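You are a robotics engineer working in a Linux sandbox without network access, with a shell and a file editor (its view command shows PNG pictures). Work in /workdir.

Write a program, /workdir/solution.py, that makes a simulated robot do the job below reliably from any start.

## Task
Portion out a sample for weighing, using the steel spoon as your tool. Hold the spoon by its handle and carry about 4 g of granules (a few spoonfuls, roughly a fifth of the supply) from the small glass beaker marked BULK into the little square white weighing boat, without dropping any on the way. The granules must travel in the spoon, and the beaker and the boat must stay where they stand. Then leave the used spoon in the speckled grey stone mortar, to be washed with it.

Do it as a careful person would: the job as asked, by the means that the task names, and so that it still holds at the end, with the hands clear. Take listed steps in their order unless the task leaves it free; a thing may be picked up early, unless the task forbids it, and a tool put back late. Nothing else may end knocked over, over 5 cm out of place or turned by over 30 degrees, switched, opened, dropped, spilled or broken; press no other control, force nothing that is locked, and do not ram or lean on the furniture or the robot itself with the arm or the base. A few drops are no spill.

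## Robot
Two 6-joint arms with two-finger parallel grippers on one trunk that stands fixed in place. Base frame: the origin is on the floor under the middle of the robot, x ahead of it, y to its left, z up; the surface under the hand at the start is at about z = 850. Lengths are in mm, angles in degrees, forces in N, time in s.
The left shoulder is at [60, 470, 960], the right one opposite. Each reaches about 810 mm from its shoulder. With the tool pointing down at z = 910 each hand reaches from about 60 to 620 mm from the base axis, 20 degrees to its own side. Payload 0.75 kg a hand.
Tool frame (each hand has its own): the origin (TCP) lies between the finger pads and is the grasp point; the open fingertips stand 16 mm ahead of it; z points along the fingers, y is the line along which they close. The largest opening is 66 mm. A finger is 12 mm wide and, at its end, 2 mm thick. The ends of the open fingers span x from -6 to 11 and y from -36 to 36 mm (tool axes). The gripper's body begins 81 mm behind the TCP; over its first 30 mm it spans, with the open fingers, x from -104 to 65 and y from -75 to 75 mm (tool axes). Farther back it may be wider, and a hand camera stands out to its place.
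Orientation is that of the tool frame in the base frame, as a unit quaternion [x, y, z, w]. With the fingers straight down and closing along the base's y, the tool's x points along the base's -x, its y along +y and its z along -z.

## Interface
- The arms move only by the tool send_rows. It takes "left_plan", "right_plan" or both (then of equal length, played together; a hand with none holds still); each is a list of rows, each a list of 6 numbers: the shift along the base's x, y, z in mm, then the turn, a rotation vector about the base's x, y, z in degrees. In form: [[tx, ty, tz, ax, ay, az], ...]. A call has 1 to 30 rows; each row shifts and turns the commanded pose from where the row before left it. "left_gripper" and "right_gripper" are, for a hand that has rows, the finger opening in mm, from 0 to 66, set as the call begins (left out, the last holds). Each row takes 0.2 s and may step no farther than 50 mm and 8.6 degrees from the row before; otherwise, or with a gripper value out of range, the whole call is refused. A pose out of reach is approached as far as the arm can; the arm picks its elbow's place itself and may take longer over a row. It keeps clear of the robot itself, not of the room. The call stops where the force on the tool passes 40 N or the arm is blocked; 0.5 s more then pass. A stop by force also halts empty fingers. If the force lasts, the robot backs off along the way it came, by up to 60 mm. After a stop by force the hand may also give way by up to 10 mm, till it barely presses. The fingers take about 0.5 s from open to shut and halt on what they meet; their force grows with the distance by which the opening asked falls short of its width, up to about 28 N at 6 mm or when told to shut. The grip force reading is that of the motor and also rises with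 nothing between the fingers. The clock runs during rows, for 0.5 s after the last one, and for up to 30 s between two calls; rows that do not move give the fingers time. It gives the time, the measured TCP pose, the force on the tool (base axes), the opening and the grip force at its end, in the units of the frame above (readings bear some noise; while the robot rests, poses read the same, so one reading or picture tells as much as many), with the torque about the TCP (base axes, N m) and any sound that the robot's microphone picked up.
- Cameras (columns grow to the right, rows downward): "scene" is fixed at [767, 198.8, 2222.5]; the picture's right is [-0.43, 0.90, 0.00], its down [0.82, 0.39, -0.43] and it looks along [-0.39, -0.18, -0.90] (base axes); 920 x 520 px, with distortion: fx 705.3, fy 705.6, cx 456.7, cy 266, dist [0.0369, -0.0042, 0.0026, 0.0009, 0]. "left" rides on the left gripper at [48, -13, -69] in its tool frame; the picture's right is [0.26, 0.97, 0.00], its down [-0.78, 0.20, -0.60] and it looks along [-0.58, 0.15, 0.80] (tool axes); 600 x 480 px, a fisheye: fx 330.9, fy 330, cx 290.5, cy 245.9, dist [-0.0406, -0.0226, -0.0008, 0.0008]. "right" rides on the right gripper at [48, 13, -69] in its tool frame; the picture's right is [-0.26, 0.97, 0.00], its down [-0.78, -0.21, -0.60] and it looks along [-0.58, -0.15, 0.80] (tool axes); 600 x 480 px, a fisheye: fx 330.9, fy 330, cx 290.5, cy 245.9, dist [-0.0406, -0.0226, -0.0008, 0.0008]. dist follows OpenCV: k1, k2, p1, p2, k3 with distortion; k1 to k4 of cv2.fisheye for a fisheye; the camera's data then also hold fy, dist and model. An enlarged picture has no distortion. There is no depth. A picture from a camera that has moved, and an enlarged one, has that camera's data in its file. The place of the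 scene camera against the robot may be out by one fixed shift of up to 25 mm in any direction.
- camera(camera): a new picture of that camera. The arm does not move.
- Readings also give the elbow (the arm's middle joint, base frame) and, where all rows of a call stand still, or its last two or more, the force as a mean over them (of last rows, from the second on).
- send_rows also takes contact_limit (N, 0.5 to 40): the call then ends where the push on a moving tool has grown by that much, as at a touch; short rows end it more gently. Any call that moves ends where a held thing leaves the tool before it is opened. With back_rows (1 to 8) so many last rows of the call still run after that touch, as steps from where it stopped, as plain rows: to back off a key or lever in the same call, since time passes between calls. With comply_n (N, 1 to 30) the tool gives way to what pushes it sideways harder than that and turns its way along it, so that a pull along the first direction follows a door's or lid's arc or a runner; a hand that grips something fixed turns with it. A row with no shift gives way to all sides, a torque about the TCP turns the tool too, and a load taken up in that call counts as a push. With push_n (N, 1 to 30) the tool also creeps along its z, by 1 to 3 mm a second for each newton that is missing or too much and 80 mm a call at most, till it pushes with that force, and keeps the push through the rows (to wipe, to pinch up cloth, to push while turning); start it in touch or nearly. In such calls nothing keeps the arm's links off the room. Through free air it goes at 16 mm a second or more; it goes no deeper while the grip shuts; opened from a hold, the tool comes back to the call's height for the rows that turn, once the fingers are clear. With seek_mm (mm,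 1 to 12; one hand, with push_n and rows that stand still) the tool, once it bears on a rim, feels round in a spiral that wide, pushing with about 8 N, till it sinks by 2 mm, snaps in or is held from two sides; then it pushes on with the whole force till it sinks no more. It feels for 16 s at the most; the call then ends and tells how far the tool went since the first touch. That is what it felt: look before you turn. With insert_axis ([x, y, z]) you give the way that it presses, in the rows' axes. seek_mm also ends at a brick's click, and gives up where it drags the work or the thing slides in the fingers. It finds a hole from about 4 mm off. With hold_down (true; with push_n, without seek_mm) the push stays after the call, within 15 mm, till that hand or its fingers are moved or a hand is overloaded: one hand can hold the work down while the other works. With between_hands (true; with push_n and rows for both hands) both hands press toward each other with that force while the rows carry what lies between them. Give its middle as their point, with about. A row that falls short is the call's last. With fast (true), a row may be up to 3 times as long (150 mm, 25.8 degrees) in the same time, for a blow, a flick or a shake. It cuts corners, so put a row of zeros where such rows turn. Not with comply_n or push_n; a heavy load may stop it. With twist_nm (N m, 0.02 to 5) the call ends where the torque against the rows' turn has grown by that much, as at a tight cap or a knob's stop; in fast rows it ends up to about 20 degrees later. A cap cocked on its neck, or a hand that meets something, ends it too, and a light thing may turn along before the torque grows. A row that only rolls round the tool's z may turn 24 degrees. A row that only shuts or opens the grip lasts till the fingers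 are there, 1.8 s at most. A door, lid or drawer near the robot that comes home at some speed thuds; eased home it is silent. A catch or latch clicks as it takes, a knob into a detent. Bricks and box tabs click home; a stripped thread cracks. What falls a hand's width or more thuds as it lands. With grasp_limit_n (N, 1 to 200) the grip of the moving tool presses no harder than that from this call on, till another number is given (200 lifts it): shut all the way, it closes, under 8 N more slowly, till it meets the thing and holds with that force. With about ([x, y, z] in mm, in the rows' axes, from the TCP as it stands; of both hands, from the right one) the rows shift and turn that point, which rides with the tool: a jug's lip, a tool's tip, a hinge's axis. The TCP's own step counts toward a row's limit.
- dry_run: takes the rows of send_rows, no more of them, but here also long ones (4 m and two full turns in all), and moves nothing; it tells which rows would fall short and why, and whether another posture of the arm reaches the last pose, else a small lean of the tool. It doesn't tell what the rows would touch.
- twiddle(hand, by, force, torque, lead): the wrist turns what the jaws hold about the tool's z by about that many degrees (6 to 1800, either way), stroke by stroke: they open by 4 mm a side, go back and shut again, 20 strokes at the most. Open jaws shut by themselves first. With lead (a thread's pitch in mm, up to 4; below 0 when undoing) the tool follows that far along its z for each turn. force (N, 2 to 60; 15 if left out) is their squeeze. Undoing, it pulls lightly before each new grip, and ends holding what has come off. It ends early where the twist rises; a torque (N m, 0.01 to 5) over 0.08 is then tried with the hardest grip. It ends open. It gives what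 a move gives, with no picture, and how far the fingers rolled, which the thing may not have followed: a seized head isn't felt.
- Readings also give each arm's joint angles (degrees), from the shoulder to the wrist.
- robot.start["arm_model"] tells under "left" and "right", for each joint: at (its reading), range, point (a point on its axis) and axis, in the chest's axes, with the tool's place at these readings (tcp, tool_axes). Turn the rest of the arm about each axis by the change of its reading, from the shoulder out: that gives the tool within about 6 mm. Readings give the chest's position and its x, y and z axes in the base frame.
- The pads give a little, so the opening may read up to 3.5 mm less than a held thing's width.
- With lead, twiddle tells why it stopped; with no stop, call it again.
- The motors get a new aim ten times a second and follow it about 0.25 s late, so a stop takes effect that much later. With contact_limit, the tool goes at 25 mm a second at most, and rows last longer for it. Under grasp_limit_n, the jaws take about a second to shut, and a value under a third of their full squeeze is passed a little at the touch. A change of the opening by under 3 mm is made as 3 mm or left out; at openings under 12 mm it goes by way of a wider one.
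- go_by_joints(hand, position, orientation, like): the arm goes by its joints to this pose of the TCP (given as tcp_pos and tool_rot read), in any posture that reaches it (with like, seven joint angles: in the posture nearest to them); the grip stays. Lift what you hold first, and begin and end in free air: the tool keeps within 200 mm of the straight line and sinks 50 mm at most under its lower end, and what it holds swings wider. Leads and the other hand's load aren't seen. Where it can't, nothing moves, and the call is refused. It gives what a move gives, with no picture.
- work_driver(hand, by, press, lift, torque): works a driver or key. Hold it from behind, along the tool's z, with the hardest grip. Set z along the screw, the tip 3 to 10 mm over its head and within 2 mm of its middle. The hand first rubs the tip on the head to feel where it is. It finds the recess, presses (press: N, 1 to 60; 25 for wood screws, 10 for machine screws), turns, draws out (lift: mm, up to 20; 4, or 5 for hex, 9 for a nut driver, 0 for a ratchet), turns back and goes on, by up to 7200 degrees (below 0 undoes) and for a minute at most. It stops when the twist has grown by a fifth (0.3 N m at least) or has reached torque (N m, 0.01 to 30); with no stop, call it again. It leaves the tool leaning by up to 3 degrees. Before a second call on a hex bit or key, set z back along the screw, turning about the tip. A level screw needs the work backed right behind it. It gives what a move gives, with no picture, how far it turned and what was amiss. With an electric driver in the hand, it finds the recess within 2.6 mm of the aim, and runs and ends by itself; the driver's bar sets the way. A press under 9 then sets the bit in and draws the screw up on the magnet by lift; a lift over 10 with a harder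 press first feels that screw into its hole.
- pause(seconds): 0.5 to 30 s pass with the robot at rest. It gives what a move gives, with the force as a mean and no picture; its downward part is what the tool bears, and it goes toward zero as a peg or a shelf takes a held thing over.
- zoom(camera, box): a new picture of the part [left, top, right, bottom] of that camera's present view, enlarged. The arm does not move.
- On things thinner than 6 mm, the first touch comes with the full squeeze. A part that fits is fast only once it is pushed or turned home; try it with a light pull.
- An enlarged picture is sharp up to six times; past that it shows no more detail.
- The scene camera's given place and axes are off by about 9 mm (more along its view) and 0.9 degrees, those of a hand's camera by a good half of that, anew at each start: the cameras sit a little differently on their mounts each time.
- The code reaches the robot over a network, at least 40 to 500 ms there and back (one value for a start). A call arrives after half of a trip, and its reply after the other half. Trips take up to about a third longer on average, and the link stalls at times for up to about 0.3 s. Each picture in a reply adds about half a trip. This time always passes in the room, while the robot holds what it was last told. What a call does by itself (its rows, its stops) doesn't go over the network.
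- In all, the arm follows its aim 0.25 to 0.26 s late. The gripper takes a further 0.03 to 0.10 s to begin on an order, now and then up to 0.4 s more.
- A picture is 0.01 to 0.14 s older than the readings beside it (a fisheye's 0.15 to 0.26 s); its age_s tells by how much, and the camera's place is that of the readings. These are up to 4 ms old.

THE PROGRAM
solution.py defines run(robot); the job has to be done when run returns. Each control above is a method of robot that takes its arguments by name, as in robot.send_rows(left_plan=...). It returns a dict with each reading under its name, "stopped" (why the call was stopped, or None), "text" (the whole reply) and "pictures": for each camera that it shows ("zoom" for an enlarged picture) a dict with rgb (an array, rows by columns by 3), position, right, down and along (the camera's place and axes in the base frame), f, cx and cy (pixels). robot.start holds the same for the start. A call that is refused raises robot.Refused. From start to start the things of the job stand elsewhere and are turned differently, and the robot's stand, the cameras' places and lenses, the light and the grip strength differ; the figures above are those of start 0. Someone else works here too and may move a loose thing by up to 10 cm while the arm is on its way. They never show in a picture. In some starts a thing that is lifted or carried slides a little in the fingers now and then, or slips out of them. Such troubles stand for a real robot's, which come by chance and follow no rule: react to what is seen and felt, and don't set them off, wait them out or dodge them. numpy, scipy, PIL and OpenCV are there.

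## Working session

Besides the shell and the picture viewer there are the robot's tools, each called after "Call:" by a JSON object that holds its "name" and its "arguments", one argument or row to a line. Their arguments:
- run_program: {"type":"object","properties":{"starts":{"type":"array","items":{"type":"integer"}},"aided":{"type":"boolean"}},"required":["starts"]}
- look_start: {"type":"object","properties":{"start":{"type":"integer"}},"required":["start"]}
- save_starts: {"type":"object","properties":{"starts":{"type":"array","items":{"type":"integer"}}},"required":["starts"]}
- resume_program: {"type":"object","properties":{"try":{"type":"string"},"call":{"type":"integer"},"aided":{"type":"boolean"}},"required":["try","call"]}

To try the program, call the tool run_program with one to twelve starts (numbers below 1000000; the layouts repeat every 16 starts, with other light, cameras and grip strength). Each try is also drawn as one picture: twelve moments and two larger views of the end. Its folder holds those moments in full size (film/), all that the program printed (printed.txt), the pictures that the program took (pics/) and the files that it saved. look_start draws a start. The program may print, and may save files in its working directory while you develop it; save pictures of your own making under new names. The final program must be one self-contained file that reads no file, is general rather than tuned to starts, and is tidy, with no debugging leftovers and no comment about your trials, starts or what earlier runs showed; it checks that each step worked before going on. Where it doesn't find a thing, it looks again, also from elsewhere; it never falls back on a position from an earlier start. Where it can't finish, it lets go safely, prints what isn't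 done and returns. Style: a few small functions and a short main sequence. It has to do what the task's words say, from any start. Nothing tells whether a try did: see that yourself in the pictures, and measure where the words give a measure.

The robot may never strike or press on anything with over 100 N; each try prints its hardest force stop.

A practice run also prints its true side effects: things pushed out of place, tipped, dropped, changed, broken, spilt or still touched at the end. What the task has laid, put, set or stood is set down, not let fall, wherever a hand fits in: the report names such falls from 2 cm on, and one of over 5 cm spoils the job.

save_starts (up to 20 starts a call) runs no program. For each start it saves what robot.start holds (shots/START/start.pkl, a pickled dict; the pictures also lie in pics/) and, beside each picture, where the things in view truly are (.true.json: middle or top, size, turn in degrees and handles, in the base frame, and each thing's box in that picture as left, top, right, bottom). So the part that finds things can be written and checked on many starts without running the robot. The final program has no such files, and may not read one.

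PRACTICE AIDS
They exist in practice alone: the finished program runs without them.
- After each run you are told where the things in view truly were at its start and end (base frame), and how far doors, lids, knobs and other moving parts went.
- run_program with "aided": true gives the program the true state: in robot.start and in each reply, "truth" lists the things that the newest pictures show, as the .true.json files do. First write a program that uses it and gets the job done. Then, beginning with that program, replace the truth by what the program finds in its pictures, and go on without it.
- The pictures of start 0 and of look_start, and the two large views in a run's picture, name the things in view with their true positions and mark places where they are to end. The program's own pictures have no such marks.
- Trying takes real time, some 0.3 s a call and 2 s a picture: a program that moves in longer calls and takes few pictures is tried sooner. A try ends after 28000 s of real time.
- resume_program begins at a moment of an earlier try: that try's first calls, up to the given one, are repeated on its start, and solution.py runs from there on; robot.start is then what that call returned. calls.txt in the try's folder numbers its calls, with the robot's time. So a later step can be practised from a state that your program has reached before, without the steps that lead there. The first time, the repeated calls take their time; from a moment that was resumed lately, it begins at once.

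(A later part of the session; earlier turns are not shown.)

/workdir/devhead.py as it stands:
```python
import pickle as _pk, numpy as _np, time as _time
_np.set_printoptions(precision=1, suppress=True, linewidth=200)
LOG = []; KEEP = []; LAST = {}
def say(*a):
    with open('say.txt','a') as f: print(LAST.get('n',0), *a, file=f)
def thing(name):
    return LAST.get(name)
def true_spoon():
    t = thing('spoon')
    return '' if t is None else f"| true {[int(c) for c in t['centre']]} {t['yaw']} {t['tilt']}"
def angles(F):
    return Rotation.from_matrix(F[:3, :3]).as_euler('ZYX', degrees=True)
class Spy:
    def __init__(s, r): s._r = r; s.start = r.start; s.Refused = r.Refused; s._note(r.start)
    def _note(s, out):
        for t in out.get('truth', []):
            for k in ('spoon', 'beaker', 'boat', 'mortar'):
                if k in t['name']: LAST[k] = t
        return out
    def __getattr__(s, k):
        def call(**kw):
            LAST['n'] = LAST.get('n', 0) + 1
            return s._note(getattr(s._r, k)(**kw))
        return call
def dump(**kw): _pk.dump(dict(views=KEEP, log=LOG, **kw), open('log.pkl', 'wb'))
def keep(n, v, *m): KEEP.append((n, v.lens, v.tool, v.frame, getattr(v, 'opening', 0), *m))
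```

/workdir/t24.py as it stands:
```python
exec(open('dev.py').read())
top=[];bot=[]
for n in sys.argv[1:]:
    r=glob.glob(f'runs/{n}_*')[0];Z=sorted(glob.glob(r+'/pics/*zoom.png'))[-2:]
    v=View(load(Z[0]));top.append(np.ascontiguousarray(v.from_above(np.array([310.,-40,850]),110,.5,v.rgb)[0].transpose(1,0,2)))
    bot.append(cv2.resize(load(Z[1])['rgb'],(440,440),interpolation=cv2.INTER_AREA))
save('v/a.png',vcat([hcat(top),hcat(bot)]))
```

```bash
cd /workdir && cat src/d_fit.py src/e_bench.py src/f_spoon.py
```

```text
def enlarged(robot, camera, view, at, half):
    """An enlarged picture of what lies within half of a point."""
    size = np.array(view.grey.shape[::-1])
    reach = min(view.lens['f'] * half / norm(at - view.frame[:3, 3]), size.min() / 2)
    centre = np.clip(view.project(at), reach, size - reach)
    box = np.r_[centre - reach, centre + reach].round().astype(int).tolist()
    return View(robot.zoom(camera=camera, box=box)['pictures']['zoom'])


def loop_outline(x, y, z, spacing):
    """Points along a closed line that runs anticlockwise, and its direction at each."""
    corners = np.column_stack(np.broadcast_arrays(x, y, z))
    corners = np.vstack([corners, corners[:1]])
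    length = np.r_[0, np.cumsum(norm(np.diff(corners, axis=0), axis=1))]
    marks = np.arange(0, length[-1], spacing)
    here, back, ahead = (np.column_stack([np.interp((marks + d) % length[-1], length, c) for c in corners.T])
                         for d in (0, -1, 1))
    return here, (ahead - back) / 2


ROUND = np.radians(np.arange(0, 360, 2))
CORNERS = np.radians([a + b for a in (0, 90, 180, 270) for b in np.linspace(1, 89, 8)])
OUTLINES = {
    'beaker': loop_outline(BEAKER_RIM * np.cos(ROUND), BEAKER_RIM * np.sin(ROUND), 0, 2),
    'boat': loop_outline(*(7 * f(CORNERS) + (BOAT_HALF - 7) * np.sign(f(CORNERS)) for f in (np.cos, np.sin)), 0, 3),
    'mortar': loop_outline(MORTAR_RADIUS * np.cos(ROUND), MORTAR_RADIUS * np.sin(ROUND), 1, 3),
    'spoon': loop_outline(np.r_[SPOON_X, SPOON_X[-2:0:-1]], np.r_[-SPOON_HALF, SPOON_HALF[-2:0:-1]],
                          np.r_[SPOON_EDGE, SPOON_EDGE[-2:0:-1]], 1.5)}


def edge_strength(name, lines):
    """How well each place along lines that run outward across the thing's outline suits that outline."""
    if name == 'beaker':
        lines = gaussian_filter1d(lines, 5, axis=1)
        flanks = np.roll(lines, 24, 1), np.roll(lines, -24, 1)
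        return (lines - 0.5 * np.maximum(*flanks) - 0.25 * np.add(*flanks)) / 25
    if name == 'boat':
        return -gaussian_filter1d(lines, 4, axis=1, order=1) / 4
    slope = np.abs(gaussian_filter1d(lines, 2, axis=1, order=1))
    slope /= slope + 0.8
    beyond = np.mean([np.roll(slope, -k, 1) for k in range(8, 28, 2)], 0)
    return (slope - 1.5 * beyond) * 3


def find_edges(view, name, frame, reach):
    """For each point of the outline: the edge pixel near it, the way across (mm a pixel) and a weight."""
    points, directions = OUTLINES[name]
    placed = apply(frame, points)
    pixels, seen = view.project(placed), view.sees(placed)
    if name == 'mortar':
        seen &= ((placed - frame[:3, 3]) * (view.frame[:3, 3] - placed))[:, :2].sum(1) < 0
    along = view.project(apply(frame, points + 0.2 * directions)) - pixels
    across = np.c_[-along[:, 1], along[:, 0]] / (norm(along, axis=1)[:, None] + 1e-9)
    if (view.frame[:3, 3] - frame[:3, 3]) @ frame[:3, 2] < 0:
        across = -across
    scale = view.lens['f'] / norm(placed - view.frame[:3, 3], axis=1)[:, None]
    offsets = np.arange(-reach - 3, reach + 3.05, 0.1)
    lines = view.sample(pixels[:, None] + (across * scale)[:, None] * offsets[:, None])
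    strength, offsets = edge_strength(name, lines)[:, 30:-30], offsets[30:-30]
    best = np.argmax(strength * np.exp(-0.5 * (offsets / reach)**2), 1)
    weight = np.clip(strength[np.arange(len(best)), best], 0, 1)
    return pixels + across * scale * offsets[best, None], across / scale, weight, seen


def fit_outline(view, name, guess, spread, reaches, pivot=(0, 0, 0)):
    """The pose near guess (spread: mm and degrees about pivot, in its own axes) at which the outline meets the
    picture's edges, and the share of the outline in view that does."""
    points, step, spread = OUTLINES[name][0], np.zeros(6), np.array(spread, float)

    def moved(step):
        return guess @ pose(pivot) @ nudge(step) @ inv(pose(pivot))

    def gaps(step):
        return ((view.project(apply(moved(step), points)) - edges) * across).sum(1)

    for reach in reaches:
        edges, across, weight, seen = find_edges(view, name, moved(step), reach)
        step = least_squares(lambda s: np.r_[np.arcsinh(gaps(s) * 5 / reach) * weight * seen / 2, s / spread],
                             step, loss='soft_l1', x_scale=spread, max_nfev=12).x
    good = (np.abs(gaps(step)) < 0.2 + 0.3 * reaches[-1]) & (weight > 0.4) & seen
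    return moved(step), good.sum() / max(seen.sum(), len(seen) / 2)


def share_of(fit):
    return fit[1]


SPOTTERS = {'beaker': spot_beaker, 'boat': spot_boat, 'mortar': spot_mortar, 'spoon': spot_spoon}


def sight(view, name, near, half):
    """Where a thing lies from the camera, by its outline alone; None where it isn't seen."""
    score, frame, size = SPOTTERS[name](view, near, half)
    frame[:3, 3] = view.frame[:3, 3] + (frame[:3, 3] - view.frame[:3, 3]) / size
    frame, share = fit_outline(view, name, frame, [10, 10, 20, 4, 4, 10], (6, 4, 2, 1))
    return (inv(view.frame) @ frame)[:3, 3] if score > 1 and share > 0.75 else None


def adjust(given_mount, sightings, places):
    """The joints' zero errors, the camera's mount and the things' places that fit all sightings together."""
    names = list(places)
    spread = np.r_[0.4, 0.6, 4, 4, 4, 4, 4, 4, 0.4, 0.4, 0.4, 3, [60] * 2 * len(names), [0.004] * len(names)]

    def unpack(x):
        shifts = x[12:12 + 2 * len(names)].reshape(-1, 2)
        return (np.r_[0, x[:5]], given_mount @ nudge(x[5:11]),
                {name: places[name] + np.r_[shift, x[11]] for name, shift in zip(names, shifts)})

    def errors(x):
        zero, mount, found = unpack(x)
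        out = []
        for angles, name, seen in sightings:
            size = 1 + x[names.index(name) - len(names)]
            off = apply(inv(forward(angles + zero) @ mount), found[name]) - seen * size
            out.append(off - 0.75 * seen * (off @ seen) / (seen @ seen))
        return np.array(out)

    x = np.zeros(len(spread))
    for loss in ('linear', 'cauchy'):
        x = least_squares(lambda x: np.r_[errors(x).ravel() / 0.8, x / spread / 2.5], x, loss=loss, x_scale=spread).x
    return (*unpack(x), norm(errors(x), axis=1))


WORK_CENTRE, WORK_HALF = np.array([400.0, -80.0, TABLE]), (200, 470)
PARKED, LEFT_PARKED = pose([250, -560, 1130], pointing(155, 90)), pose([300, 560, 1130], pointing(200, 90))
BETWEEN_FINGERS, BESIDE_SPOON = [(-0.33, -0.1, 0.94)], [(-0.2, 0.22, 0.95), (-0.2, -0.42, 0.88)]
HAND_POINTS = np.array([[x, y * w, z] for z in (-81, -111, -150) for y in (-1, -0.5, 0, 0.5, 1)
                        for x, w in ((-104, 45), (-75, 50), (-45, 60), (-15, 75), (15, 75), (40, 55), (65, 35))]
                       + [[x, 13 + y, -62] for x in (35, 65) for y in (-18, 18)], float)
FINGER_POINTS = np.array([[x, y * np.interp(-z, (-14, 0, 20, 60), (5, 8, 15, 40)), z] for z in range(14, -65, -6)
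                          for x in np.interp(-z, (-14, -6, 60), (0.3, 1, 2.6)) * np.array([-6, 9])
                          for y in (-1, -0.5, 0, 0.5, 1)])
SPOON_POINTS = np.vstack([OUTLINES['spoon'][0][::4], [[-5, 0, -4.8], [-12, 0, -7.6], [-23, 0, -9.3], [-34, 0, -7.2]],
                          [[x, y, -5.5] for x in (-14, -23, -32) for y in (-8, 8)]])


class Bench:
    """Where the things of the job stand, and how high the bench is built up everywhere else."""

    def __init__(self, robot):
        self.robot, self.at, self.z, self.shift = robot, {}, TABLE, np.zeros(3)
        self.clutter = self.empty_mortar = None

    def overhead(self, at=None, half=None):
        """A picture from the scene camera: the whole of it, or enlarged on what lies within half of a point."""
        if at is None:
            view = View(self.robot.camera(camera='scene')['pictures']['scene'])
        else:
            view = enlarged(self.robot, 'scene', View(self.robot.start['pictures']['scene']), at - self.shift, half)
        view.frame[:3, 3] += self.shift
        return view

    def note_clutter(self, view):
        """Takes everything bright or coloured that isn't part of the job for a tall thing."""
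        view.frame = pose(self.shift) @ view.given
        image, points = view.from_above(np.array([460.0, -100.0, TABLE]), (300, 640), 4, view.rgb)
        grey = image.mean(2)
        marked = (grey > 2.5 * np.median(grey[60:-60, 30:-30])) | (np.ptp(image, axis=2) > 40)
        for name, radius in (('boat', 60), ('beaker', 55), ('mortar', 105)):
            marked &= norm(points[..., :2] - self.at[name][:2, 3], axis=2) > radius
        marked = cv2.morphologyEx(marked.astype(np.uint8), cv2.MORPH_OPEN, np.ones((5, 5), np.uint8))
        _, blobs = cv2.connectedComponents(marked)
        marked[np.isin(blobs, blobs[:, :12])] = 0
        self.clutter = cKDTree(points[::3, ::3][marked[::3, ::3] > 0][:, :2])

    def height(self, points, margin=12, but=()):
        """The height of what stands within margin of each point."""
        x = points[:, 0]
        height = np.where((x < 185) | (x > 640), 50.0, 0)
        if self.clutter is not None:
            height[np.isfinite(self.clutter.query(points[:, :2], distance_upper_bound=margin + 12)[0])] = 92
        for name, radius, top in (('boat', 41, BOAT_HEIGHT), ('beaker', 29, BEAKER_HEIGHT),
                                  ('mortar', MORTAR_RADIUS, MORTAR_HEIGHT)):
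            if name not in but and name in self.at:
                near = norm(points[:, :2] - self.at[name][:2, 3], axis=1) < radius + margin
                height = np.maximum(height, near * top)
        return self.z + height

    def room(self, tools, points, **options):
        """The least gap between points of the tool and what stands below them."""
        placed = np.vstack([apply(tool, points) for tool in tools])
        return (placed[:, 2] - self.height(placed, **options)).min()


def slack(tools):
    """How many degrees the joints stay inside their ranges along a run of poses."""
    q = np.array([inverse(tool) for tool in tools])
    if len(q) > 1 and np.abs(np.diff(q, axis=0)).max() > 90:
        return -90
    return min((q - JOINT_LOW).min(), (JOINT_HIGH - q).min())


def carried(arm):
    """Points of the hand and of what it holds."""
    return np.vstack([HAND_POINTS, FINGER_POINTS] + ([] if arm.hold is None else [apply(arm.hold, SPOON_POINTS)]))


def raised(tool, by):
    return pose(UP * by) @ tool


def rising(tool, by, mm=25):
    """Joint angles that raise the tool, and draw it in where the arm would stretch too far."""
    return [inverse(step, EASY_ELBOW) for step in between(tool, raised(tool, max(by, 0)), mm, 5)]


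def travel(arm, bench, tool, **options):
    """Goes to a pose by the lowest arch that keeps the hand and its load off everything."""
    points, start = carried(arm), forward(arm.goal)

    def lifted(end, level):
        return rising(end, bench.z + level - apply(end, points)[:, 2].min())

    for level in (0, 50, 85, 110, 140, 180, 220):
        up, down = lifted(start, level), lifted(tool, level)[::-1] + [inverse(tool)]
        over = by_joints(up[-1], down[0])
        ends = min(bench.room([start], points), bench.room([tool], points))
        if bench.room([forward(q) for q in over], points, margin=20) >= min(15, ends + 10 * (level > 0)):
            break
    return arm.play(up + over + down[1:], **options)


def viewpoints(bench, arm, target, distance, rays=BETWEEN_FINGERS, pitches=(50, 75, 100, 125)):
    """Free tool poses from which the hand's camera has a point along one of some rays in the tool's axes."""
    found, points = [], carried(arm)
    for ray, pitch, heading in product(rays, pitches, range(0, 360, 15)):
        axes = pointing(heading, pitch)
        tool = pose(target - axes @ (arm.mount[:3, 3] + distance * np.array(ray) / norm(ray)), axes)
        if slack([tool]) > 0 and bench.room([tool], points, margin=30) > 25:
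            found.append(tool)
    if not found:
        raise Trouble('found no place to look from')
    easy = [tool for tool in found if inverse(tool)[2] > EASY_ELBOW]
    return easy if len(easy) >= len(found) / 3 else found


def nearest(arm, tools):
    return sorted(tools, key=lambda tool: norm(inverse(tool) - arm.goal))


def without_swing(arm, tools):
    """The poses that the wrist reaches without rolling far round, which would tip the spoon; all if there are none."""
    return [tool for tool in tools if abs(inverse(tool)[5] - arm.goal[5]) < 120] or tools


def approach(arm, bench, point, distance):
    """Goes to the nearest place with a view of a point from above; False where there is none."""
    rays, grip = (BETWEEN_FINGERS, 66) if arm.hold is None else (BESIDE_SPOON, None)
    try:
        tools = viewpoints(bench, arm, point, distance, rays, (40, 55, 70, 90))
    except Trouble:
        return False
    travel(arm, bench, nearest(arm, tools)[0], rest=2, grip=grip)
    return True


def spot_anywhere(arm, bench, name):
    """Yields likely places of a thing: from overhead, then from the hand's camera at several places."""
    travel(arm, bench, PARKED)
    score, frame, _ = SPOTTERS[name](bench.overhead(), WORK_CENTRE, WORK_HALF)
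    if score > 1:
        yield frame
    for y in (-350, -130, 90):
        place = np.array([400.0, y, bench.z])
        if approach(arm, bench, place, 330):
            score, frame, _ = SPOTTERS[name](arm.look(), place, 220)
            if score > 1:
                yield frame


def measure_place(arm, bench, name, guess=None):
    """Measures where a thing stands. Returns the picture of it; None where it isn't at its place."""
    guess = bench.at[name] if guess is None else guess
    half, rise, reaches = (85, 1, (14, 9, 5, 3)) if name == 'mortar' else (42, 0.2, (8, 5, 3, 1.5, 1))
    view = arm.look(guess[:3, 3], half)
    frame, share = fit_outline(view, name, guess, [6, 6, rise, 0.1, 0.1, 5], reaches)
    say(name, (frame - bench.at[name])[:3, 3], round(share, 2), thing(name) and thing(name)['centre'])  # DEV
    keep(name, view, frame)  # DEV
    if share < 0.55:
        return None
    bench.at[name] = pose(frame[:3, 3], rz(azimuth(frame[:3, 0])))
    return view


def locate(arm, bench, name, tool):
    """Measures a thing's place from a pose. One that has been moved is searched for, and the step starts anew."""
    travel(arm, bench, tool, rest=2)
    view = measure_place(arm, bench, name)
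    if view is not None:
        return view
    for guess in spot_anywhere(arm, bench, name):
        if approach(arm, bench, guess[:3, 3], 230):
            guess = SPOTTERS[name](arm.look(), guess[:3, 3], 30)[1]
            guess[2, 3] += bench.z - TABLE
            if measure_place(arm, bench, name, guess) is not None:
                raise Trouble(f'the {name} was not at its place')
    raise Trouble(f'the {name} was not found')


def survey(arm, bench):
    """Finds the beaker, the boat and the mortar, and calibrates the arm and its camera on the first two."""
    arm.reset('left', LEFT_PARKED)
    arm.reset('right', PARKED)
    overhead = bench.overhead()
    for name in ('beaker', 'boat', 'mortar'):
        score, frame, _ = SPOTTERS[name](overhead, WORK_CENTRE, WORK_HALF)
        frame = frame if score > 1 else next(spot_anywhere(arm, bench, name), None)
        if frame is None:
            raise Trouble(f'the {name} was not found')
        bench.at[name] = frame
    rough = {name: bench.at[name][:3, 3].copy() for name in ('beaker', 'boat')}
    sightings, places, distance = [], rough, max(230, 1.3 * norm(rough['beaker'] - rough['boat']))
    for part in np.linspace(0, 1, 9):
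        tools = viewpoints(bench, arm, np.mean(list(places.values()), 0), distance)
        travel(arm, bench, sorted(tools, key=lambda tool: inverse(tool)[5])[round(part * (len(tools) - 1))], rest=2)
        view = arm.look()
        for name in places:
            seen = sight(view, name, places[name], 60 if sightings else 90)
            sightings += [] if seen is None else [(view.angles, name, seen)]
        if sightings:
            zero, arm.mount, places, errors = adjust(arm.given_mount, sightings, rough)
            arm.zero, arm.goal = zero, arm.goal + zero - arm.zero
    say('calibration', len(sightings), arm.zero, (arm.mount - arm.given_mount)[:3, 3], *places.values(), errors.max().round(1))  # DEV
    if len(sightings) < 11 or np.percentile(errors, 85) > 1.5:
        raise Trouble('could not calibrate the hand on the beaker and the boat')
    bench.z = places['boat'][2] - BOAT_HEIGHT
    bench.shift = np.mean([places[name] - rough[name] for name in places], 0)
    bench.at['mortar'][:3, 3] += bench.shift
    for name in places:
        bench.at[name][:3, 3] = places[name]
    bench.note_clutter(overhead)
    bench.empty_mortar = bench.overhead(bench.at['mortar'][:3, 3], 80)


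MIDDLE, PINCH = np.array([-70.0, 0, 0]), np.array([-92.0, 0, -3.3])
WORK_PITCH = 54
# Grasps by preference: the hand's pitch, its heading against the spoon's, and a shift along the handle.
GRASPS = [(pitch, heading, shift) for shift in (0, 16, -26)
          for pitch, heading in ((WORK_PITCH, 0), (70, 0), (90, 0), (90, 180), (70, 180), (54, 180))]

# Ways in which the spoon may have moved in the fingers: along its handle, and dipping.
SLIDES = [(0, 0), (-7, 0), (7, 0), (0, 7), (0, -7), (0, 16), (14, 0), (-14, 0)]


def grasp_of(spoon, pitch, heading=0, shift=0):
    """The tool pose that takes the lying spoon by the edges of its handle."""
    axes = pointing(heading, pitch)
    return spoon @ pose(PINCH + [shift, 0, 0] - 12 * axes[:, 2], axes)


def can_grasp(bench, tool, spare=2):
    way = [raised(tool, by) for by in (0, 30, 60, 90)]
    return (slack(way) > spare - 2 and bench.room(way, HAND_POINTS, margin=6 + 2 * spare) > 3 + spare
            and bench.room(way, FINGER_POINTS * [1, 1.3, 1], margin=6 + 2 * spare) > -8 + spare)


def lying_spoon(arm, bench, expected, half):
    """The pose of the spoon on the bench, as the hand's camera shows it; None where it isn't seen.
    Half of its roll is left out: the fingers then reach low enough, and turn it that far as they close."""
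    spotted = spot_spoon(arm.look(), apply(expected, MIDDLE), half)[1]
    view = arm.look(apply(spotted, MIDDLE), 85)
    guesses = [pose([*guess[:2, 3], bench.z + SPOON_DEPTH], rz(azimuth(guess[:3, 0])))
               for guess in (expected, spotted, spotted @ pose(2 * MIDDLE, rz(180)))]
    fits = [fit_outline(view, 'spoon', guess, [6, 6, 0.15, 12, 0.1, 5], (8, 5, 3, 1.5), MIDDLE - UP * 9)
            for guess in guesses]
    spoon, share = max(fits, key=share_of)
    say('lying', apply(spoon, MIDDLE), angles(spoon), round(share, 2), true_spoon())  # DEV
    keep('lying', view, spoon)  # DEV
    if share < 0.52 or spoon[2, 2] < 0.92:
        return None
    return spoon @ pose(PINCH, rx(-np.degrees(np.arcsin(spoon[2, 1])) / 2)) @ pose(-PINCH)


def find_spoon(arm, bench):
    for guess in spot_anywhere(arm, bench, 'spoon'):
        spoon = lying_spoon(arm, bench, guess, 50) if approach(arm, bench, apply(guess, MIDDLE), 210) else None
        if spoon is not None:
            return spoon
    raise Trouble('the spoon was not found on the bench')


def measure_hold(arm):
    """Measures how the spoon sits in the fingers and tells whether that worked; arm.hold is None once it is gone."""
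    view = arm.look(apply(arm.tool @ arm.hold, [-40, 0, 0]), 45)
    held, spread = view.tool @ arm.hold, [5, 1, 0.6, 10, 4, 2]
    slid = [held @ pose(PINCH + [slide, 0, 0], ry(dip)) @ pose(-PINCH) for slide, dip in SLIDES]
    moved = max((fit_outline(view, 'spoon', guess, spread, (5, 3, 1.5, 0.8), PINCH) for guess in slid), key=share_of)
    kept = fit_outline(view, 'spoon', held, spread, (1.5, 0.8), PINCH)
    spoon, share = moved if share_of(moved) > share_of(kept) + 0.12 else kept
    say('held', int(spoon is moved[0]), round(share, 2), 'open', arm.opening, 'pinch', apply(inv(view.tool) @ spoon, PINCH), angles(pose([0, 0, 0], pointing(0, WORK_PITCH)) @ inv(view.tool) @ spoon), 'mid', apply(spoon, MIDDLE - 2.3 * UP), angles(spoon), true_spoon())  # DEV
    keep('held', view, spoon)  # DEV
    if share > 0.55:
        arm.hold = inv(view.tool) @ spoon
    elif arm.opening < 1:
        arm.hold = None
    return share > 0.55


def check_hold(arm):
    measure_hold(arm)
    if arm.hold is None:
        raise Trouble('the spoon has left the fingers')


def lower(arm, tool):
    """Lowers the hand to a pose, and a little further, till it rests on the bench."""
    arm.settle(raised(tool, 8))
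    for height in (3, 1, 0, -1, -2, -3, -4):
        if arm.line([raised(tool, height)], mm=3, touching=True)[2] > 1.1 and height < 1 or arm.stopped:
            break
    say('touch', height, (arm.tool - tool)[:3, 3], arm.stopped, arm.force)  # DEV


def take(arm, bench, spoon, grasp):
    """Takes the lying spoon and lifts it; arm.hold stays None where it doesn't come along."""
    travel(arm, bench, raised(grasp_of(spoon, *grasp), 60), rest=2, grip=66)
    spoon = lying_spoon(arm, bench, spoon, 12)
    if spoon is None or not can_grasp(bench, grasp_of(spoon, *grasp), spare=0):
        return
    tool = grasp_of(spoon, *grasp)
    arm.line([raised(tool, 25)], grip=24)
    lower(arm, tool)
    arm.grip(0, rows=4)
    say('shut', grasp, arm.opening, (arm.tool - tool)[:3, 3], true_spoon())  # DEV
    if arm.opening > 3:
        arm.hold = inv(arm.tool) @ spoon
    else:
        arm.grip(24)
    arm.line([raised(tool, 15)], mm=5, touching=True)
    arm.line([raised(tool, 60)], rest=2)


def lay_down(arm, bench):
    """Lays the spoon on a free part of the bench, so that the working grasp fits there."""
    spoons = [pose([x, y, bench.z + SPOON_DEPTH], rz(yaw)) @ pose(-MIDDLE)
              for x in range(290, 480, 35) for y in range(-480, -140, 35) for yaw in range(0, 360, 20)]
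    for tool in nearest(arm, [spoon @ inv(arm.hold) for spoon in spoons]):
        spoon = tool @ arm.hold
        working = grasp_of(spoon, WORK_PITCH)
        if (slack([working]) > 15 and slack([tool]) > 5 and can_grasp(bench, tool)
                and bench.room([spoon], SPOON_POINTS, margin=40) > -1
                and bench.room([working], HAND_POINTS, margin=30) > 5):
            travel(arm, bench, raised(tool, 30))
            lower(arm, tool)
            arm.grip(24)
            arm.hold = None
            arm.line([raised(tool, 15)], mm=5, touching=True)
            arm.line([raised(tool, 60)], rest=2, grip=66)
            return spoon
    raise Trouble('found no free place for the spoon')


def sits_well(arm):
    """Whether the spoon is held by its handle's edges, at about the working place and angle."""
    if arm.hold is None or not measure_hold(arm):
        return False
    off = inv(grasp_of(np.eye(4), WORK_PITCH) @ arm.hold)
    slide, twist = (apply(off, PINCH) - PINCH)[0], np.abs(turn_of(off[:3, :3]))
    return arm.opening > 4.5 and -14 < slide < 5 and (twist < [8, 12, 6]).all()


def pick_up(arm, bench):
    """Ends with the spoon in the working grasp; moves it first where that grasp doesn't fit."""
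    spoon, misses = None, 0
    for _ in range(10):
        if arm.hold is not None:
            spoon = lay_down(arm, bench)
        if spoon is None:
            spoon = find_spoon(arm, bench)
        grasps = [grasp for grasp in GRASPS if can_grasp(bench, grasp_of(spoon, *grasp))]
        if not grasps:
            raise Trouble('the spoon lies where the hand has no room')
        grasp = grasps[misses // 2 % len(grasps)]
        take(arm, bench, spoon, grasp)
        spoon, misses = None, misses + 1 if arm.hold is None else 0
        if grasp == GRASPS[0] and sits_well(arm):
            return
    raise Trouble('the spoon could not be picked up')
```

```bash
cd /workdir && cat src/g_portion.py src/h_heap.py src/i_mortar.py src/j_main.py
```

```text
BOWL, BOWL_HALF, CARRY = np.array([-22.0, 0, 0]), np.array([22, 14.4]), 104.0
# The tip's way through the beaker: ahead of its axis, above the bench, and the spoon's pitch.
ENTER = [(16, CARRY, 0), (14, 84, 14), (11, 68, 36), (6, 54, 56), (2, 42, 68)]
DIG = [(0, 22, 72), (0, 8, 72), (11, 8, 65), (17.5, 9, 60), (21, 12, 57), (23, 20, 52)]
LIFT = [(23, 28, 46.5), (23, 36, 40.5), (23, 44, 34), (23, 52, 26.5), (23, 60, 18),
        (19, 64.5, 18), (15, 70, 17), (14, 77, 10), (14, 86, 2)]
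# Tipped back, the load rolls into the bowl; tipped ahead and lightly shaken, what is loose drops back into the beaker.
ROLL_BACK = [(14, 98, -9), (14, 113, -23)]
SHAKE = [(8, 101, -12), (2, 91, 0)] + [(2, 87, 9), (2, 95, 9)] * 3 + [(2, 87, 9), (10, CARRY, 0)]
# The way down into the boat: the height above the lowest place, the pitch, and how far the tipping has got.
POUR = [(CARRY - 29, 0, 0), (18, 4, 0), (0, 14, 0), (0, 14, 0.2), (0, 14, 0.4), (0, 14, 0.7), (0, 14, 1)]
# Pitches and rolls at which the bowl is empty.
TIPPED = list(product((60, 70, 80), (90, -90)))


def foot(bench, name):
    return pose(np.r_[bench.at[name][:2, 3], bench.z])


def scoop_way(bench, heading, drift, steps=ENTER + DIG + LIFT + ROLL_BACK + SHAKE[-2:], reach=23, lowest=0):
    """The spoon's poses while scooping; its heading drifts with its pitch."""
    return [foot(bench, 'beaker') @ pose(UP * max(height, lowest), rz(heading + drift * (1 - pitch / 72)))
            @ pose([ahead * reach / 23, 0, 0], ry(pitch)) for ahead, height, pitch in steps]


def pour_way(bench, heading, drift, pitch, roll, aim=(0, 0, 0)):
    """The spoon's poses from level above the boat to tipped, with the bowl's low lip just over the boat's floor."""
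    way = []
    for above, dip, part in POUR:
        axes = rz(heading + drift * part) @ ry(dip + (pitch - dip) * part) @ rx(roll * part)
        down = -axes[2, :2] * BOWL_HALF
        lip = BOWL + [8, 0, 0] + np.r_[down * BOWL_HALF * (0.7, 1.3), 0] / np.hypot(norm(down), 6)
        spoon = pose(aim - axes @ lip, axes)
        points = apply(spoon, SPOON_POINTS)
        floor = np.interp(norm(points[:, :2], axis=1), (14, 23), (12, 21))
        way.append(foot(bench, 'boat') @ raised(spoon, above + aim[2] + (floor - points[:, 2]).max()))
    return way


def carry_way(start, end):
    """Poses of the spoon from one to another, with its bowl on a straight line."""
    return [step @ pose(-BOWL) for step in between(start @ pose(BOWL), end @ pose(BOWL), 20, 8)]


def tools_for(arm, spoons):
    grasp = inv(arm.hold)
    return [spoon @ grasp for spoon in spoons]


def merit(arm, bench, spoons):
    """Positive where the arm can take the spoon through these poses; the more room, the higher."""
    tools = tools_for(arm, spoons)
    joints = slack(tools)
    if joints < 0:
        return joints
    rooms = (bench.room(tools, HAND_POINTS) - 8, bench.room(tools, FINGER_POINTS, but=['beaker']),
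             bench.room(spoons, SPOON_POINTS, margin=4, but=['beaker', 'boat']) * 4)
    return min(joints, 15, *rooms) + joints / 20


def plan_round(arm, bench):
    """The ways of scooping and of pouring that suit the arm best."""
    def usable(way_of, choices):
        ways = [(choice, way_of(bench, *choice)) for choice in choices]
        rated = [(merit(arm, bench, way), choice, way) for choice, way in ways]
        return [(rating - abs(choice[1]) / 15, choice, way) for rating, choice, way in rated if rating > 0]

    scoops = usable(scoop_way, product(range(0, 360, 10), (0, -20, 20, -40, 40, -60, 60)))
    pours = usable(pour_way, [(*a, *b) for a, b in product(product(range(0, 360, 10), (0, -30, 30)), TIPPED)])
    pairs = [(min(a[0], b[0]) + (a[0] + b[0]) / 10 - 2 * norm(a[2][-1][:3, 0] - b[2][0][:3, 0]), a, b)
             for a, b in product(scoops, pours)]
    for _, scoop, pour in sorted(pairs, key=lambda pair: -pair[0]):
        if merit(arm, bench, carry_way(scoop[2][-1], pour[2][0])) > 3:
            say('plan', scoop[1], pour[1], np.array([scoop[0], pour[0], merit(arm, bench, carry_way(scoop[2][-1], pour[2][0]))]), len(scoops), len(pours))  # DEV
            return scoop[1], pour[1]
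    say(len(scoops), len(pours))  # DEV
    raise Trouble('found no way from the beaker to the boat')


def scoop(arm, bench, plan, reach, lowest):
    """Takes a spoonful along the beaker's far wall and lets it settle. Returns how far that pushed the beaker."""
    def way(steps):
        return tools_for(arm, scoop_way(bench, *plan, steps, reach, lowest))

    locate(arm, bench, 'beaker', way(ENTER)[0])
    before = bench.at['beaker']
    check_hold(arm)
    arm.line(way(ENTER), mm=8, degrees=5)
    arm.settle(way(ENTER)[-1])
    if measure_place(arm, bench, 'beaker') is None:
        arm.line(way(ENTER)[::-1], mm=8, degrees=5)
        raise Trouble('the spoon is not in the beaker')
    misses = []
    for steps in (DIG[:2], DIG[2:4], DIG[4:], LIFT[:3], LIFT[3:7], LIFT[7:]):
        arm.line(way(steps), mm=4, degrees=3)
        misses.append(rz(-plan[0]) @ ((arm.tool - way(steps)[-1]) @ arm.hold)[:3, 3])  # DEV
    say('misses', *misses)  # DEV
    for steps in (ROLL_BACK, SHAKE):
        arm.line(way(steps), mm=6, degrees=3, rest=2)
    measure_place(arm, bench, 'beaker')
    return (rz(-plan[0]) @ (bench.at['beaker'] - before)[:3, 3])[0]


def overturned(arm, bench, spoon):
    """The tipped spoon turned about its tip so that the bowl faces down, as far as the arm allows."""
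    twists = sorted(product(range(-16, 17, 8), repeat=3), key=norm)
    spoons = [pose(spoon[:3, 3], turn(twist) @ spoon[:3, :3]) for twist in twists]
    spoons.sort(key=lambda turned: max(turned[2, 2], -0.3))
    return next((turned for turned in spoons if merit(arm, bench, [spoon, turned]) > 3), spoon)


def deliver(arm, bench, plan, aim):
    """Carries the spoonful level to the boat and tips it in; False where the boat isn't there."""
    def way():
        return pour_way(bench, *plan, aim)

    arm.line(tools_for(arm, carry_way(forward(arm.goal) @ arm.hold, way()[0])), mm=8, degrees=3, rest=2)
    check_hold(arm)
    if measure_place(arm, bench, 'boat') is None:
        return False
    tools = tools_for(arm, way())
    arm.line(tools[:2], mm=6, degrees=3)
    arm.line(tools[2:3], mm=4, degrees=3)
    arm.line(tools[3:], mm=3, degrees=4, rest=3)
    lifted = raised(way()[-1], 12)
    arm.line(tools_for(arm, [lifted, overturned(arm, bench, lifted)]), mm=5, degrees=5, rest=3)
    say('over', np.degrees(np.arccos((arm.tool @ arm.hold)[2, 2])).round())  # DEV
    arm.line([raised(tool, 25) for tool in tools[:1:-1]] + tools[:1], mm=12)
    return True


def put_back(arm, bench, plan):
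    """Tips what the spoon holds back into the beaker."""
    way = scoop_way(bench, *plan, ENTER)
    arm.line(tools_for(arm, carry_way(forward(arm.goal) @ arm.hold, way[0]) + way + way[::-1]), mm=8, degrees=4)


BOAT_FLOOR, HEAP_PER_GRAM = -14.0, 1240.0   # mm from the rim; cubic mm of heaped granules


def boat_views(arm, bench):
    """Three pictures of the boat from places well apart, with their cameras in the boat's own frame."""
    views, eyes = [], []

    def apart(tool):
        return min([75] + [norm((tool @ arm.mount)[:3, 3] - eye) for eye in eyes])

    tools = without_swing(arm, viewpoints(bench, arm, bench.at['boat'][:3, 3], 205, BESIDE_SPOON, (WORK_PITCH, 66)))
    for _ in range(3):
        view = locate(arm, bench, 'boat', max(nearest(arm, tools), key=apart))
        eyes.append(view.frame[:3, 3])
        view.frame = inv(bench.at['boat']) @ view.frame
        views.append(view)
        KEEP.pop(); keep('count', view)  # DEV
    return views


def grain_detail(view):
    """The shading inside the boat's rim that is about as fine as the granules."""
    size, grey = view.lens['f'] / norm(view.frame[:3, 3]), np.log(view.grey + 10)
    inside = cv2.fillPoly(np.zeros_like(grey), [view.project(0.86 * OUTLINES['boat'][0]).astype(np.int32)], 1)
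    return (gaussian_filter(grey, 0.25 * size) - gaussian_filter(grey, 1.1 * size)) * inside


def heap_in(views, step=1 / 3):
    """The heap's volume and middle. Its top lies where the views agree, as far as there is shade between granules."""
    x, y = stencil(24, step)
    details, levels = [grain_detail(view) for view in views], np.arange(BOAT_FLOOR + 1, -3, 0.25)

    def seen_at(z):
        points = np.stack(np.broadcast_arrays(x, y, z), -1)
        return np.array([view.sample(view.project(points), detail) for view, detail in zip(views, details)])

    def agreement(layers):
        layers = layers / np.sqrt(gaussian_filter(layers**2, (0, 3, 3)) + 1e-4)
        return gaussian_filter(layers.sum(0)**2 - (layers**2).sum(0), 4.5) / 6

    scores = np.array([agreement(seen_at(z)) for z in levels])
    top = levels[scores.argmax(0)]
    shade = -seen_at(top).mean(0)
    gaps = (shade > max(0.012, 0.2 * np.percentile(shade, 98))) & (gaussian_filter(scores.max(0), 8) > 0.25)
    covered = cv2.morphologyEx(np.pad(gaps, 10).astype(np.uint8), cv2.MORPH_CLOSE, disc(13))
    volumes = cv2.erode(covered, disc(3))[10:-10, 10:-10] * (top - BOAT_FLOOR) * step**2
    return volumes.sum(), np.array([(volumes * x).sum(), (volumes * y).sum(), 0]) / (volumes.sum() + 200)


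def weigh(arm, bench):
    """The grams in the boat, and how far their middle lies from the boat's."""
    volume, middle = heap_in(boat_views(arm, bench))
    return volume / HEAP_PER_GRAM, bench.at['boat'][:3, :3] @ middle


# The mortar's surface: distances from its axis, and heights above the bench.
MORTAR_SURFACE = (0, 30, 34, 41, 47.5, 49, 51, 65, 66), (21, 21, 23, 32, 41, 53, 91, 91, 0)
OPEN_FINGER_POINTS = FINGER_POINTS + np.sign(FINGER_POINTS) * [0, 7, 0]


def over_mortar(bench, points, margin):
    """The least height of points above the mortar, with its wall taken thicker by margin."""
    points = points - bench.at['mortar'][:3, 3] + MORTAR_HEIGHT * UP
    radius = norm(points[:, :2], axis=1)
    radius += np.clip(58 - radius, -margin, margin)
    return (points[:, 2] - np.interp(radius, *MORTAR_SURFACE)).min()


def mortar_way(arm, bench):
    """Tool poses above the mortar, with the spoon as low in it as can be, and drawn back from there."""
    ways, hand = [], np.vstack([HAND_POINTS, OPEN_FINGER_POINTS])
    inward = rz(azimuth(SHOULDER - bench.at['mortar'][:3, 3]))[:, 0]
    for heading, pitch, roll, ahead in product(range(0, 360, 10), (48, 56, 64, 72), range(-165, 166, 15), (0, 12, 24)):
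        spoon = foot(bench, 'mortar') @ pose(np.zeros(3), rz(heading)) @ pose([ahead, 0, 0], ry(pitch) @ rx(roll))
        spoon = raised(spoon, 1 - over_mortar(bench, apply(spoon, SPOON_POINTS), 2))
        tool = spoon @ inv(arm.hold)
        back = tool @ pose([0, 0, -35])
        tools = [pose(inward * 20 + UP * 80) @ tool, raised(tool, 35), tool, back, raised(back, 40)]
        joints = slack(tools)
        if joints > 0 and over_mortar(bench, apply(tool, hand), 4) > 3 and bench.room(tools, hand, but=['mortar']) > 10:
            swing = abs(inverse(tool)[5] - arm.goal[5])
            ways.append((apply(spoon, MIDDLE)[2] + abs(roll) / 12 + swing / 20 - 1.5 * min(joints, 14), tools))
            ways[-1] += ((heading, pitch, roll, ahead), np.array([apply(spoon, MIDDLE)[2] - bench.z, spoon[2, 3] - bench.z, joints]))  # DEV
    if not ways:
        raise Trouble('found no way into the mortar')
    say('mortar way', len(ways), *min(ways, key=lambda way: way[0])[2:])  # DEV
    return min(ways, key=lambda way: way[0])[1]


def above_mortar(arm, bench):
    centre = bench.at['mortar'][:3, 3]
    tools = without_swing(arm, viewpoints(bench, arm, centre, 230, BESIDE_SPOON[:1], (35, 45, 55, 65, 75)))
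    return min(tools, key=lambda t: norm((t @ arm.mount)[:2, 3] - centre[:2]) + norm(inverse(t) - arm.goal) / 3)


def tip_over_mortar(arm, bench, tool):
    """Goes to a pose above the mortar; where the arm allows, it tips the spoon only once the bowl is over it."""
    start, end = forward(arm.goal) @ arm.hold, tool @ arm.hold
    over = pose(0.6 * (apply(end, BOWL) - apply(start, BOWL))) @ start
    steps = tools_for(arm, carry_way(start, over) + carry_way(over, end))
    way = [forward(inverse(step, EASY_ELBOW + 8)) @ arm.hold for step in steps] + [end]
    say('tip over', merit(arm, bench, way))  # DEV
    if merit(arm, bench, way) > 1:
        arm.line(tools_for(arm, way), mm=15, degrees=5)
    else:
        travel(arm, bench, tool)


def leave_in_mortar(arm, bench):
    """Stands the spoon in the mortar, lets go and draws back."""
    locate(arm, bench, 'mortar', above_mortar(arm, bench))
    above, near, inside, back, clear = mortar_way(arm, bench)
    tip_over_mortar(arm, bench, above)
    arm.line([near, raised(inside, 12)], mm=10)
    arm.settle(raised(inside, 6))
    arm.line([inside], mm=3, touching=True)
    say('inside', (arm.tool - inside)[:3, 3], true_spoon())  # DEV
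    arm.grip(20, rows=5)
    say('open', true_spoon())  # DEV
    arm.hold = None
    arm.line([back], mm=5, touching=True)
    arm.line([clear], rest=2)
    say('left', true_spoon(), thing('mortar') and thing('mortar')['centre'])  # DEV


def in_mortar(arm, bench):
    """Whether something has come to lie in the mortar, as the scene camera shows it with the arms parked."""
    travel(arm, bench, PARKED, rest=2)
    centre = bench.at['mortar'][:3, 3] - 20 * UP
    before, points = bench.empty_mortar.from_above(centre, 55, 1)
    after, _ = bench.overhead(centre, 80).from_above(centre, 55, 1)
    change = np.log((after + 10) / (before + 10))
    changed = np.abs(gaussian_filter(change - gaussian_filter(change, 7), 0.7)) > 0.08
    say('changed', changed[norm(points - centre, axis=2) < 55].sum())  # DEV
    keep('m1', bench.overhead(centre, 90), centre)  # DEV
    return changed[norm(points - centre, axis=2) < 55].sum() > 250


ENOUGH = 3.65   # grams


def portion(arm, bench):
    """Carries spoonfuls to the boat till it holds enough."""
    reach, pushed, aim, grams = 22, 1.2, np.zeros(3), 0
    for spoonfuls in range(12):
        before, (grams, middle) = grams, weigh(arm, bench)
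        print(f'the boat holds about {grams:.1f} g')
        say('grams', round(grams, 2), middle, 'reach', round(reach, 1))  # DEV
        if grams >= ENOUGH:
            return
        if not sits_well(arm):
            pick_up(arm, bench)
        scooping, pouring = plan_round(arm, bench)
        wanted_push = 3 if spoonfuls and grams - before < 0.3 else 1.2
        reach = np.clip(reach + np.clip(0.5 * (wanted_push - pushed), -1.5, 1), 20.5, 24.5)
        expected = grams + min(0.9 * (grams - before), 1.2)
        pushed = scoop(arm, bench, scooping, reach, lowest=np.interp(expected, (4.2, 4.6), (8, 11)))
        say('pushed', round(pushed, 1), 'expected', round(expected, 2), 'reach', round(reach, 1))  # DEV
        aim = np.r_[np.clip(aim / 2 - middle, -6, 6)[:2], grams / 2]
        if not deliver(arm, bench, pouring, aim):
            put_back(arm, bench, scooping)
    raise Trouble('the boat does not hold enough')


def stow(arm, bench):
    """Leaves the spoon in the mortar."""
    if not sits_well(arm):
        pick_up(arm, bench)
    leave_in_mortar(arm, bench)
    if not in_mortar(arm, bench):
        raise Trouble('the spoon is not in the mortar')


def back_off(arm, bench):
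    """Lifts the hand clear of everything and sees whether it still holds the spoon."""
    rise = bench.z + MORTAR_HEIGHT + 15 - apply(arm.tool, carried(arm))[:, 2].min()
    arm.play(rising(arm.tool, rise, mm=8), rest=2, touching=True)
    if arm.hold is not None:
        measure_hold(arm)


def attempt(step, arm, bench, tries):
    for _ in range(tries):
        try:
            step(arm, bench)
            return True
        except Trouble as trouble:
            print(f'{step.__name__}: {trouble}')
        try:
            back_off(arm, bench)
        except Trouble as trouble:
            print(f'back_off: {trouble}')
    return False


def withdraw(arm, bench):
    if arm.hold is not None:
        lay_down(arm, bench)
    travel(arm, bench, PARKED, grip=66)


def run(robot):
    robot = Spy(robot)  # DEV
    arm, bench = Arm(robot), Bench(robot)
    found = attempt(survey, arm, bench, 3)
    portioned = found and attempt(portion, arm, bench, 5)
    stowed = found and attempt(stow, arm, bench, 4)
    if not stowed:
        attempt(withdraw, arm, bench, 2)
    if not portioned:
        print('Not done: the boat does not hold about 4 g of granules.')
    if not stowed:
        print('Not done: the spoon is not in the mortar.')
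    finish(robot, arm, bench)  # DEV
```

```bash
cd /workdir && sed -i 's/np.array(\[310.,-40,850\])/np.array([481.,36,850])/' t24.py && python t24.py 081 082 083
```

```text
(no output)
```

View /workdir/v/a.png

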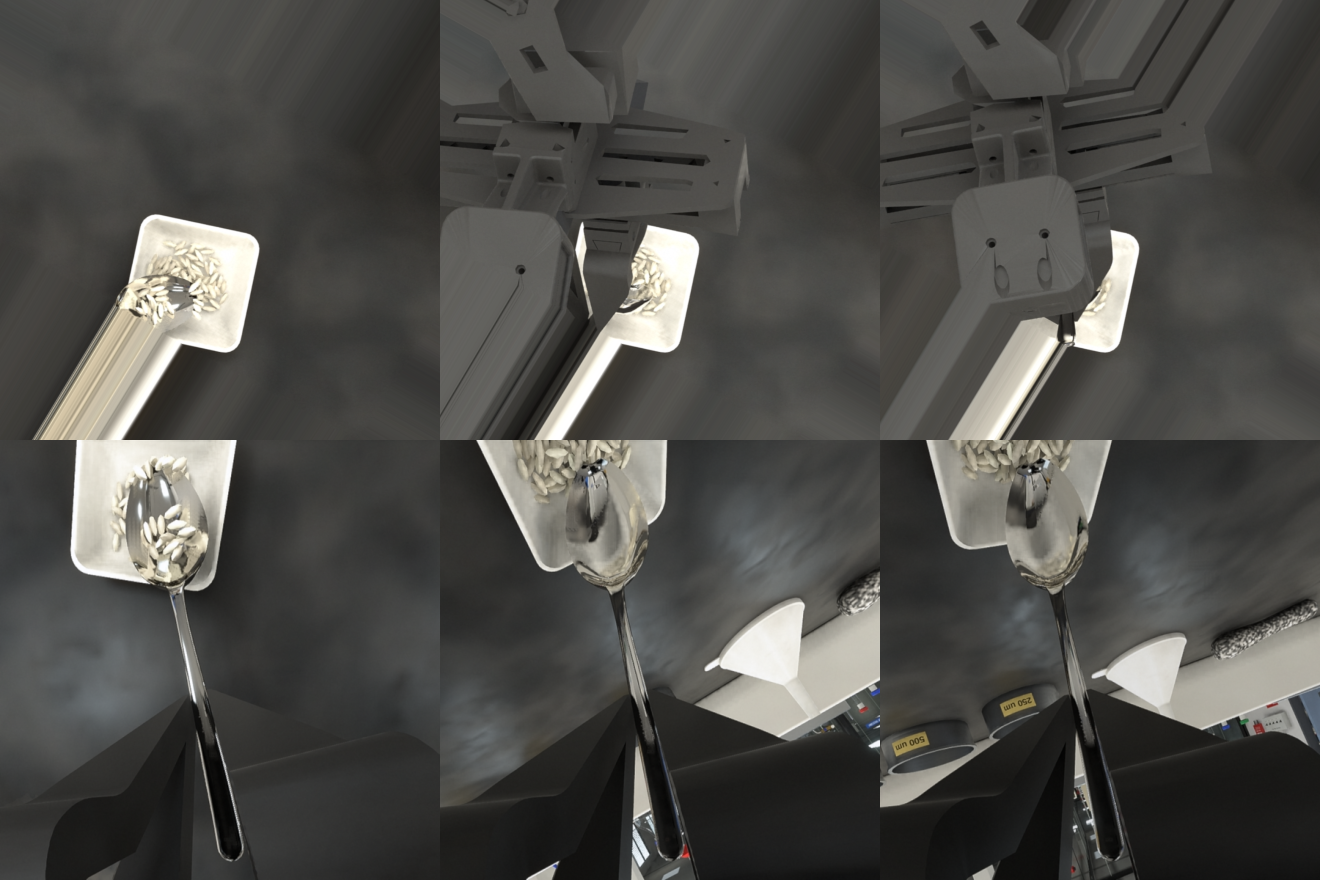

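```bash
cd /workdir && cat dev.py | head -60; cat exp16.py; sed -n 255,275p runs/080_start223/calls.txt | cut -c1-200; ls runs/080_start223/pics | tail -22
```

```text
import pickle,json,glob,time,sys,os
exec(open("/workdir/devhead.py").read());LOG=None;say=print
for f in sorted(glob.glob('/workdir/src/*.py')):exec(open(f).read())
np.set_printoptions(precision=2,suppress=True,linewidth=170)
from PIL import Image
def load(f):
    p=json.load(open(f[:-4]+'.json'))
    for k in ['position','right','down','along','dist']:
        if k in p:p[k]=np.array(p[k],float)
    p['rgb']=np.array(Image.open(f).convert('RGB'));return p
class Fake:
    def __init__(s,n):s.start=pickle.load(open(f'/workdir/shots/{n}/start.pkl','rb'))
def save(f,im):Image.fromarray(im).save(f)
def vcat(ims):
    w=max(i.shape[1] for i in ims);return np.vstack([np.pad(i,((0,0),(0,w-i.shape[1]),(0,0))) for i in ims])
def hcat(ims):
    h=max(i.shape[0] for i in ims);return np.hstack([np.pad(i,((0,h-i.shape[0]),(0,0),(0,0))) for i in ims])
def grid(ims,c):return vcat([hcat(ims[i:i+c]) for i in range(0,len(ims),c)])
def draw(view,name,frame,k=3,pad=15,reach=None,txt=''):
    uv=view.project(apply(frame,OUTLINES[name][0]));ok=view.sees(apply(frame,OUTLINES[name][0]))
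    if not ok.any():return view.rgb
    lo=np.maximum(uv[ok].min(0)-pad,0).astype(int);hi=(uv[ok].max(0)+pad).astype(int)
    im=cv2.resize(view.rgb[lo[1]:hi[1],lo[0]:hi[0]],None,fx=k,fy=k,interpolation=cv2.INTER_CUBIC)
    for p in uv[ok]:cv2.circle(im,tuple((((p-lo+.5)*k-.5)*16).astype(int)),16,(255,0,0),-1,16,4)
    if reach:
        e=find_edges(view,name,frame,reach)
        for p,w in zip(e[0],e[2]):
            if w>.4:cv2.circle(im,tuple((((p-lo+.5)*k-.5)*16).astype(int)),16,(0,255,0),-1,16,4)
    cv2.putText(im,txt,(2,14),0,.5,(255,255,0));return im
def views_of(run):
    d=pickle.load(open(f'/workdir/runs/{run}/log.pkl','rb'));out=[]
    for n,lens,tool,frame,op,*more in d["views"]:
        v=View(lens);v.tool,v.frame,v.opening,v.more=tool,frame,op,more;out.append((n,v))
    return d,out
def small(im,w):return cv2.resize(im,(w,int(im.shape[0]*w/im.shape[1])),interpolation=cv2.INTER_AREA)
def layout(n):
    T=json.load(open(f'shots/{n}/pics/000_scene.true.json'))['things']
    g=lambda k:[t for t in T if k in t['name']][0]
    b=Bench(None)
    for name,h in (('beaker',72.5),('boat',16),('mortar',90)):b.at[name]=pose([*g(name)['centre'][:2],850+h],rz(g(name)['yaw']))
    b.note_clutter(View(Fake(n).start['pictures']['scene']))
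    sp=g('spoon');S=pose([*sp['centre'][:2],859.3],rz(sp['yaw']))@pose([70,0,0])
    return b,S
def count_on_table(v,centre,half,step=.25,exclude=()):
    im,P=v.from_above(np.array(centre,float),half,step)
    bg=cv2.medianBlur(im.astype(np.uint8),101).astype(np.float32);bg=np.minimum(bg,np.median(im)*1.5)
    top=np.percentile(im[im>np.median(im)+80],70)
    m=(im>bg+.42*(top-bg))
    for c,r in exclude:m&=norm(P[...,:2]-c[:2],axis=2)>r
    n,lab,st,_=cv2.connectedComponentsWithStats(m.astype(np.uint8));A=st[1:,4]*step**2;A=A[A>4]
    one=np.median(A[A<1.45*np.percentile(A,25)])
    return np.maximum(np.round(A/one),1).sum(),A.sum()/one,one,(m*255).astype(np.uint8)
def strays(v,at,z):
    c=np.r_[(at['boat']+at['beaker'])[:2,3]/2,z+1];im,P=v.from_above(c,(170,330),.6)
    bg=cv2.medianBlur(im.astype(np.uint8),31).astype(np.float32)
    m=(im>bg*1.6+25)&(bg<np.median(im)*1.9)
    for k,r in (('boat',27),('beaker',30),('mortar',66)):
        for h in np.linspace(0,1,6):
            top=at[k][:3,3];top=np.r_[top[:2],z+(top[2]-z)*h];e=v.frame[:3,3];g=e+(top-e)*(e[2]-z)/(e[2]-top[2])
            if k=='boat':m&=np.abs((P-g)@at[k][:3,:3])[...,:2].max(-1)>32
def run(robot):
    v=View(robot.camera(camera='scene')['pictures']['scene'])
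    enlarged(robot,'scene',v,np.array([481.,36,850]),70)
    robot.zoom(camera='right',box=[130,20,470,360])
255 492.8 s send_rows
256 492.9 s zoom
257 499.5 s send_rows
258 501.1 s send_rows
259 501.1 s zoom
260 501.6 s zoom
261 504.3 s send_rows
262 505.7 s send_rows
263 512.3 s send_rows
264 514.5 s send_rows
265 517.8 s send_rows
266 523.8 s send_rows
267 525.8 s send_rows
268 525.8 s zoom
269 528.4 s send_rows
270 528.5 s zoom
271 530.9 s send_rows
272 530.9 s zoom
273 531.3 s zoom
274 534.3 s send_rows
275 534.4 s zoom
282_zoom.json
282_zoom.png
285_zoom.json
285_zoom.png
296_zoom.json
296_zoom.png
299_zoom.json
299_zoom.png
300_zoom.json
300_zoom.png
309_zoom.json
309_zoom.png
312_zoom.json
312_zoom.png
314_zoom.json
314_zoom.png
315_zoom.json
315_zoom.png
317_zoom.json
317_zoom.png
332_zoom.json
332_zoom.png
```

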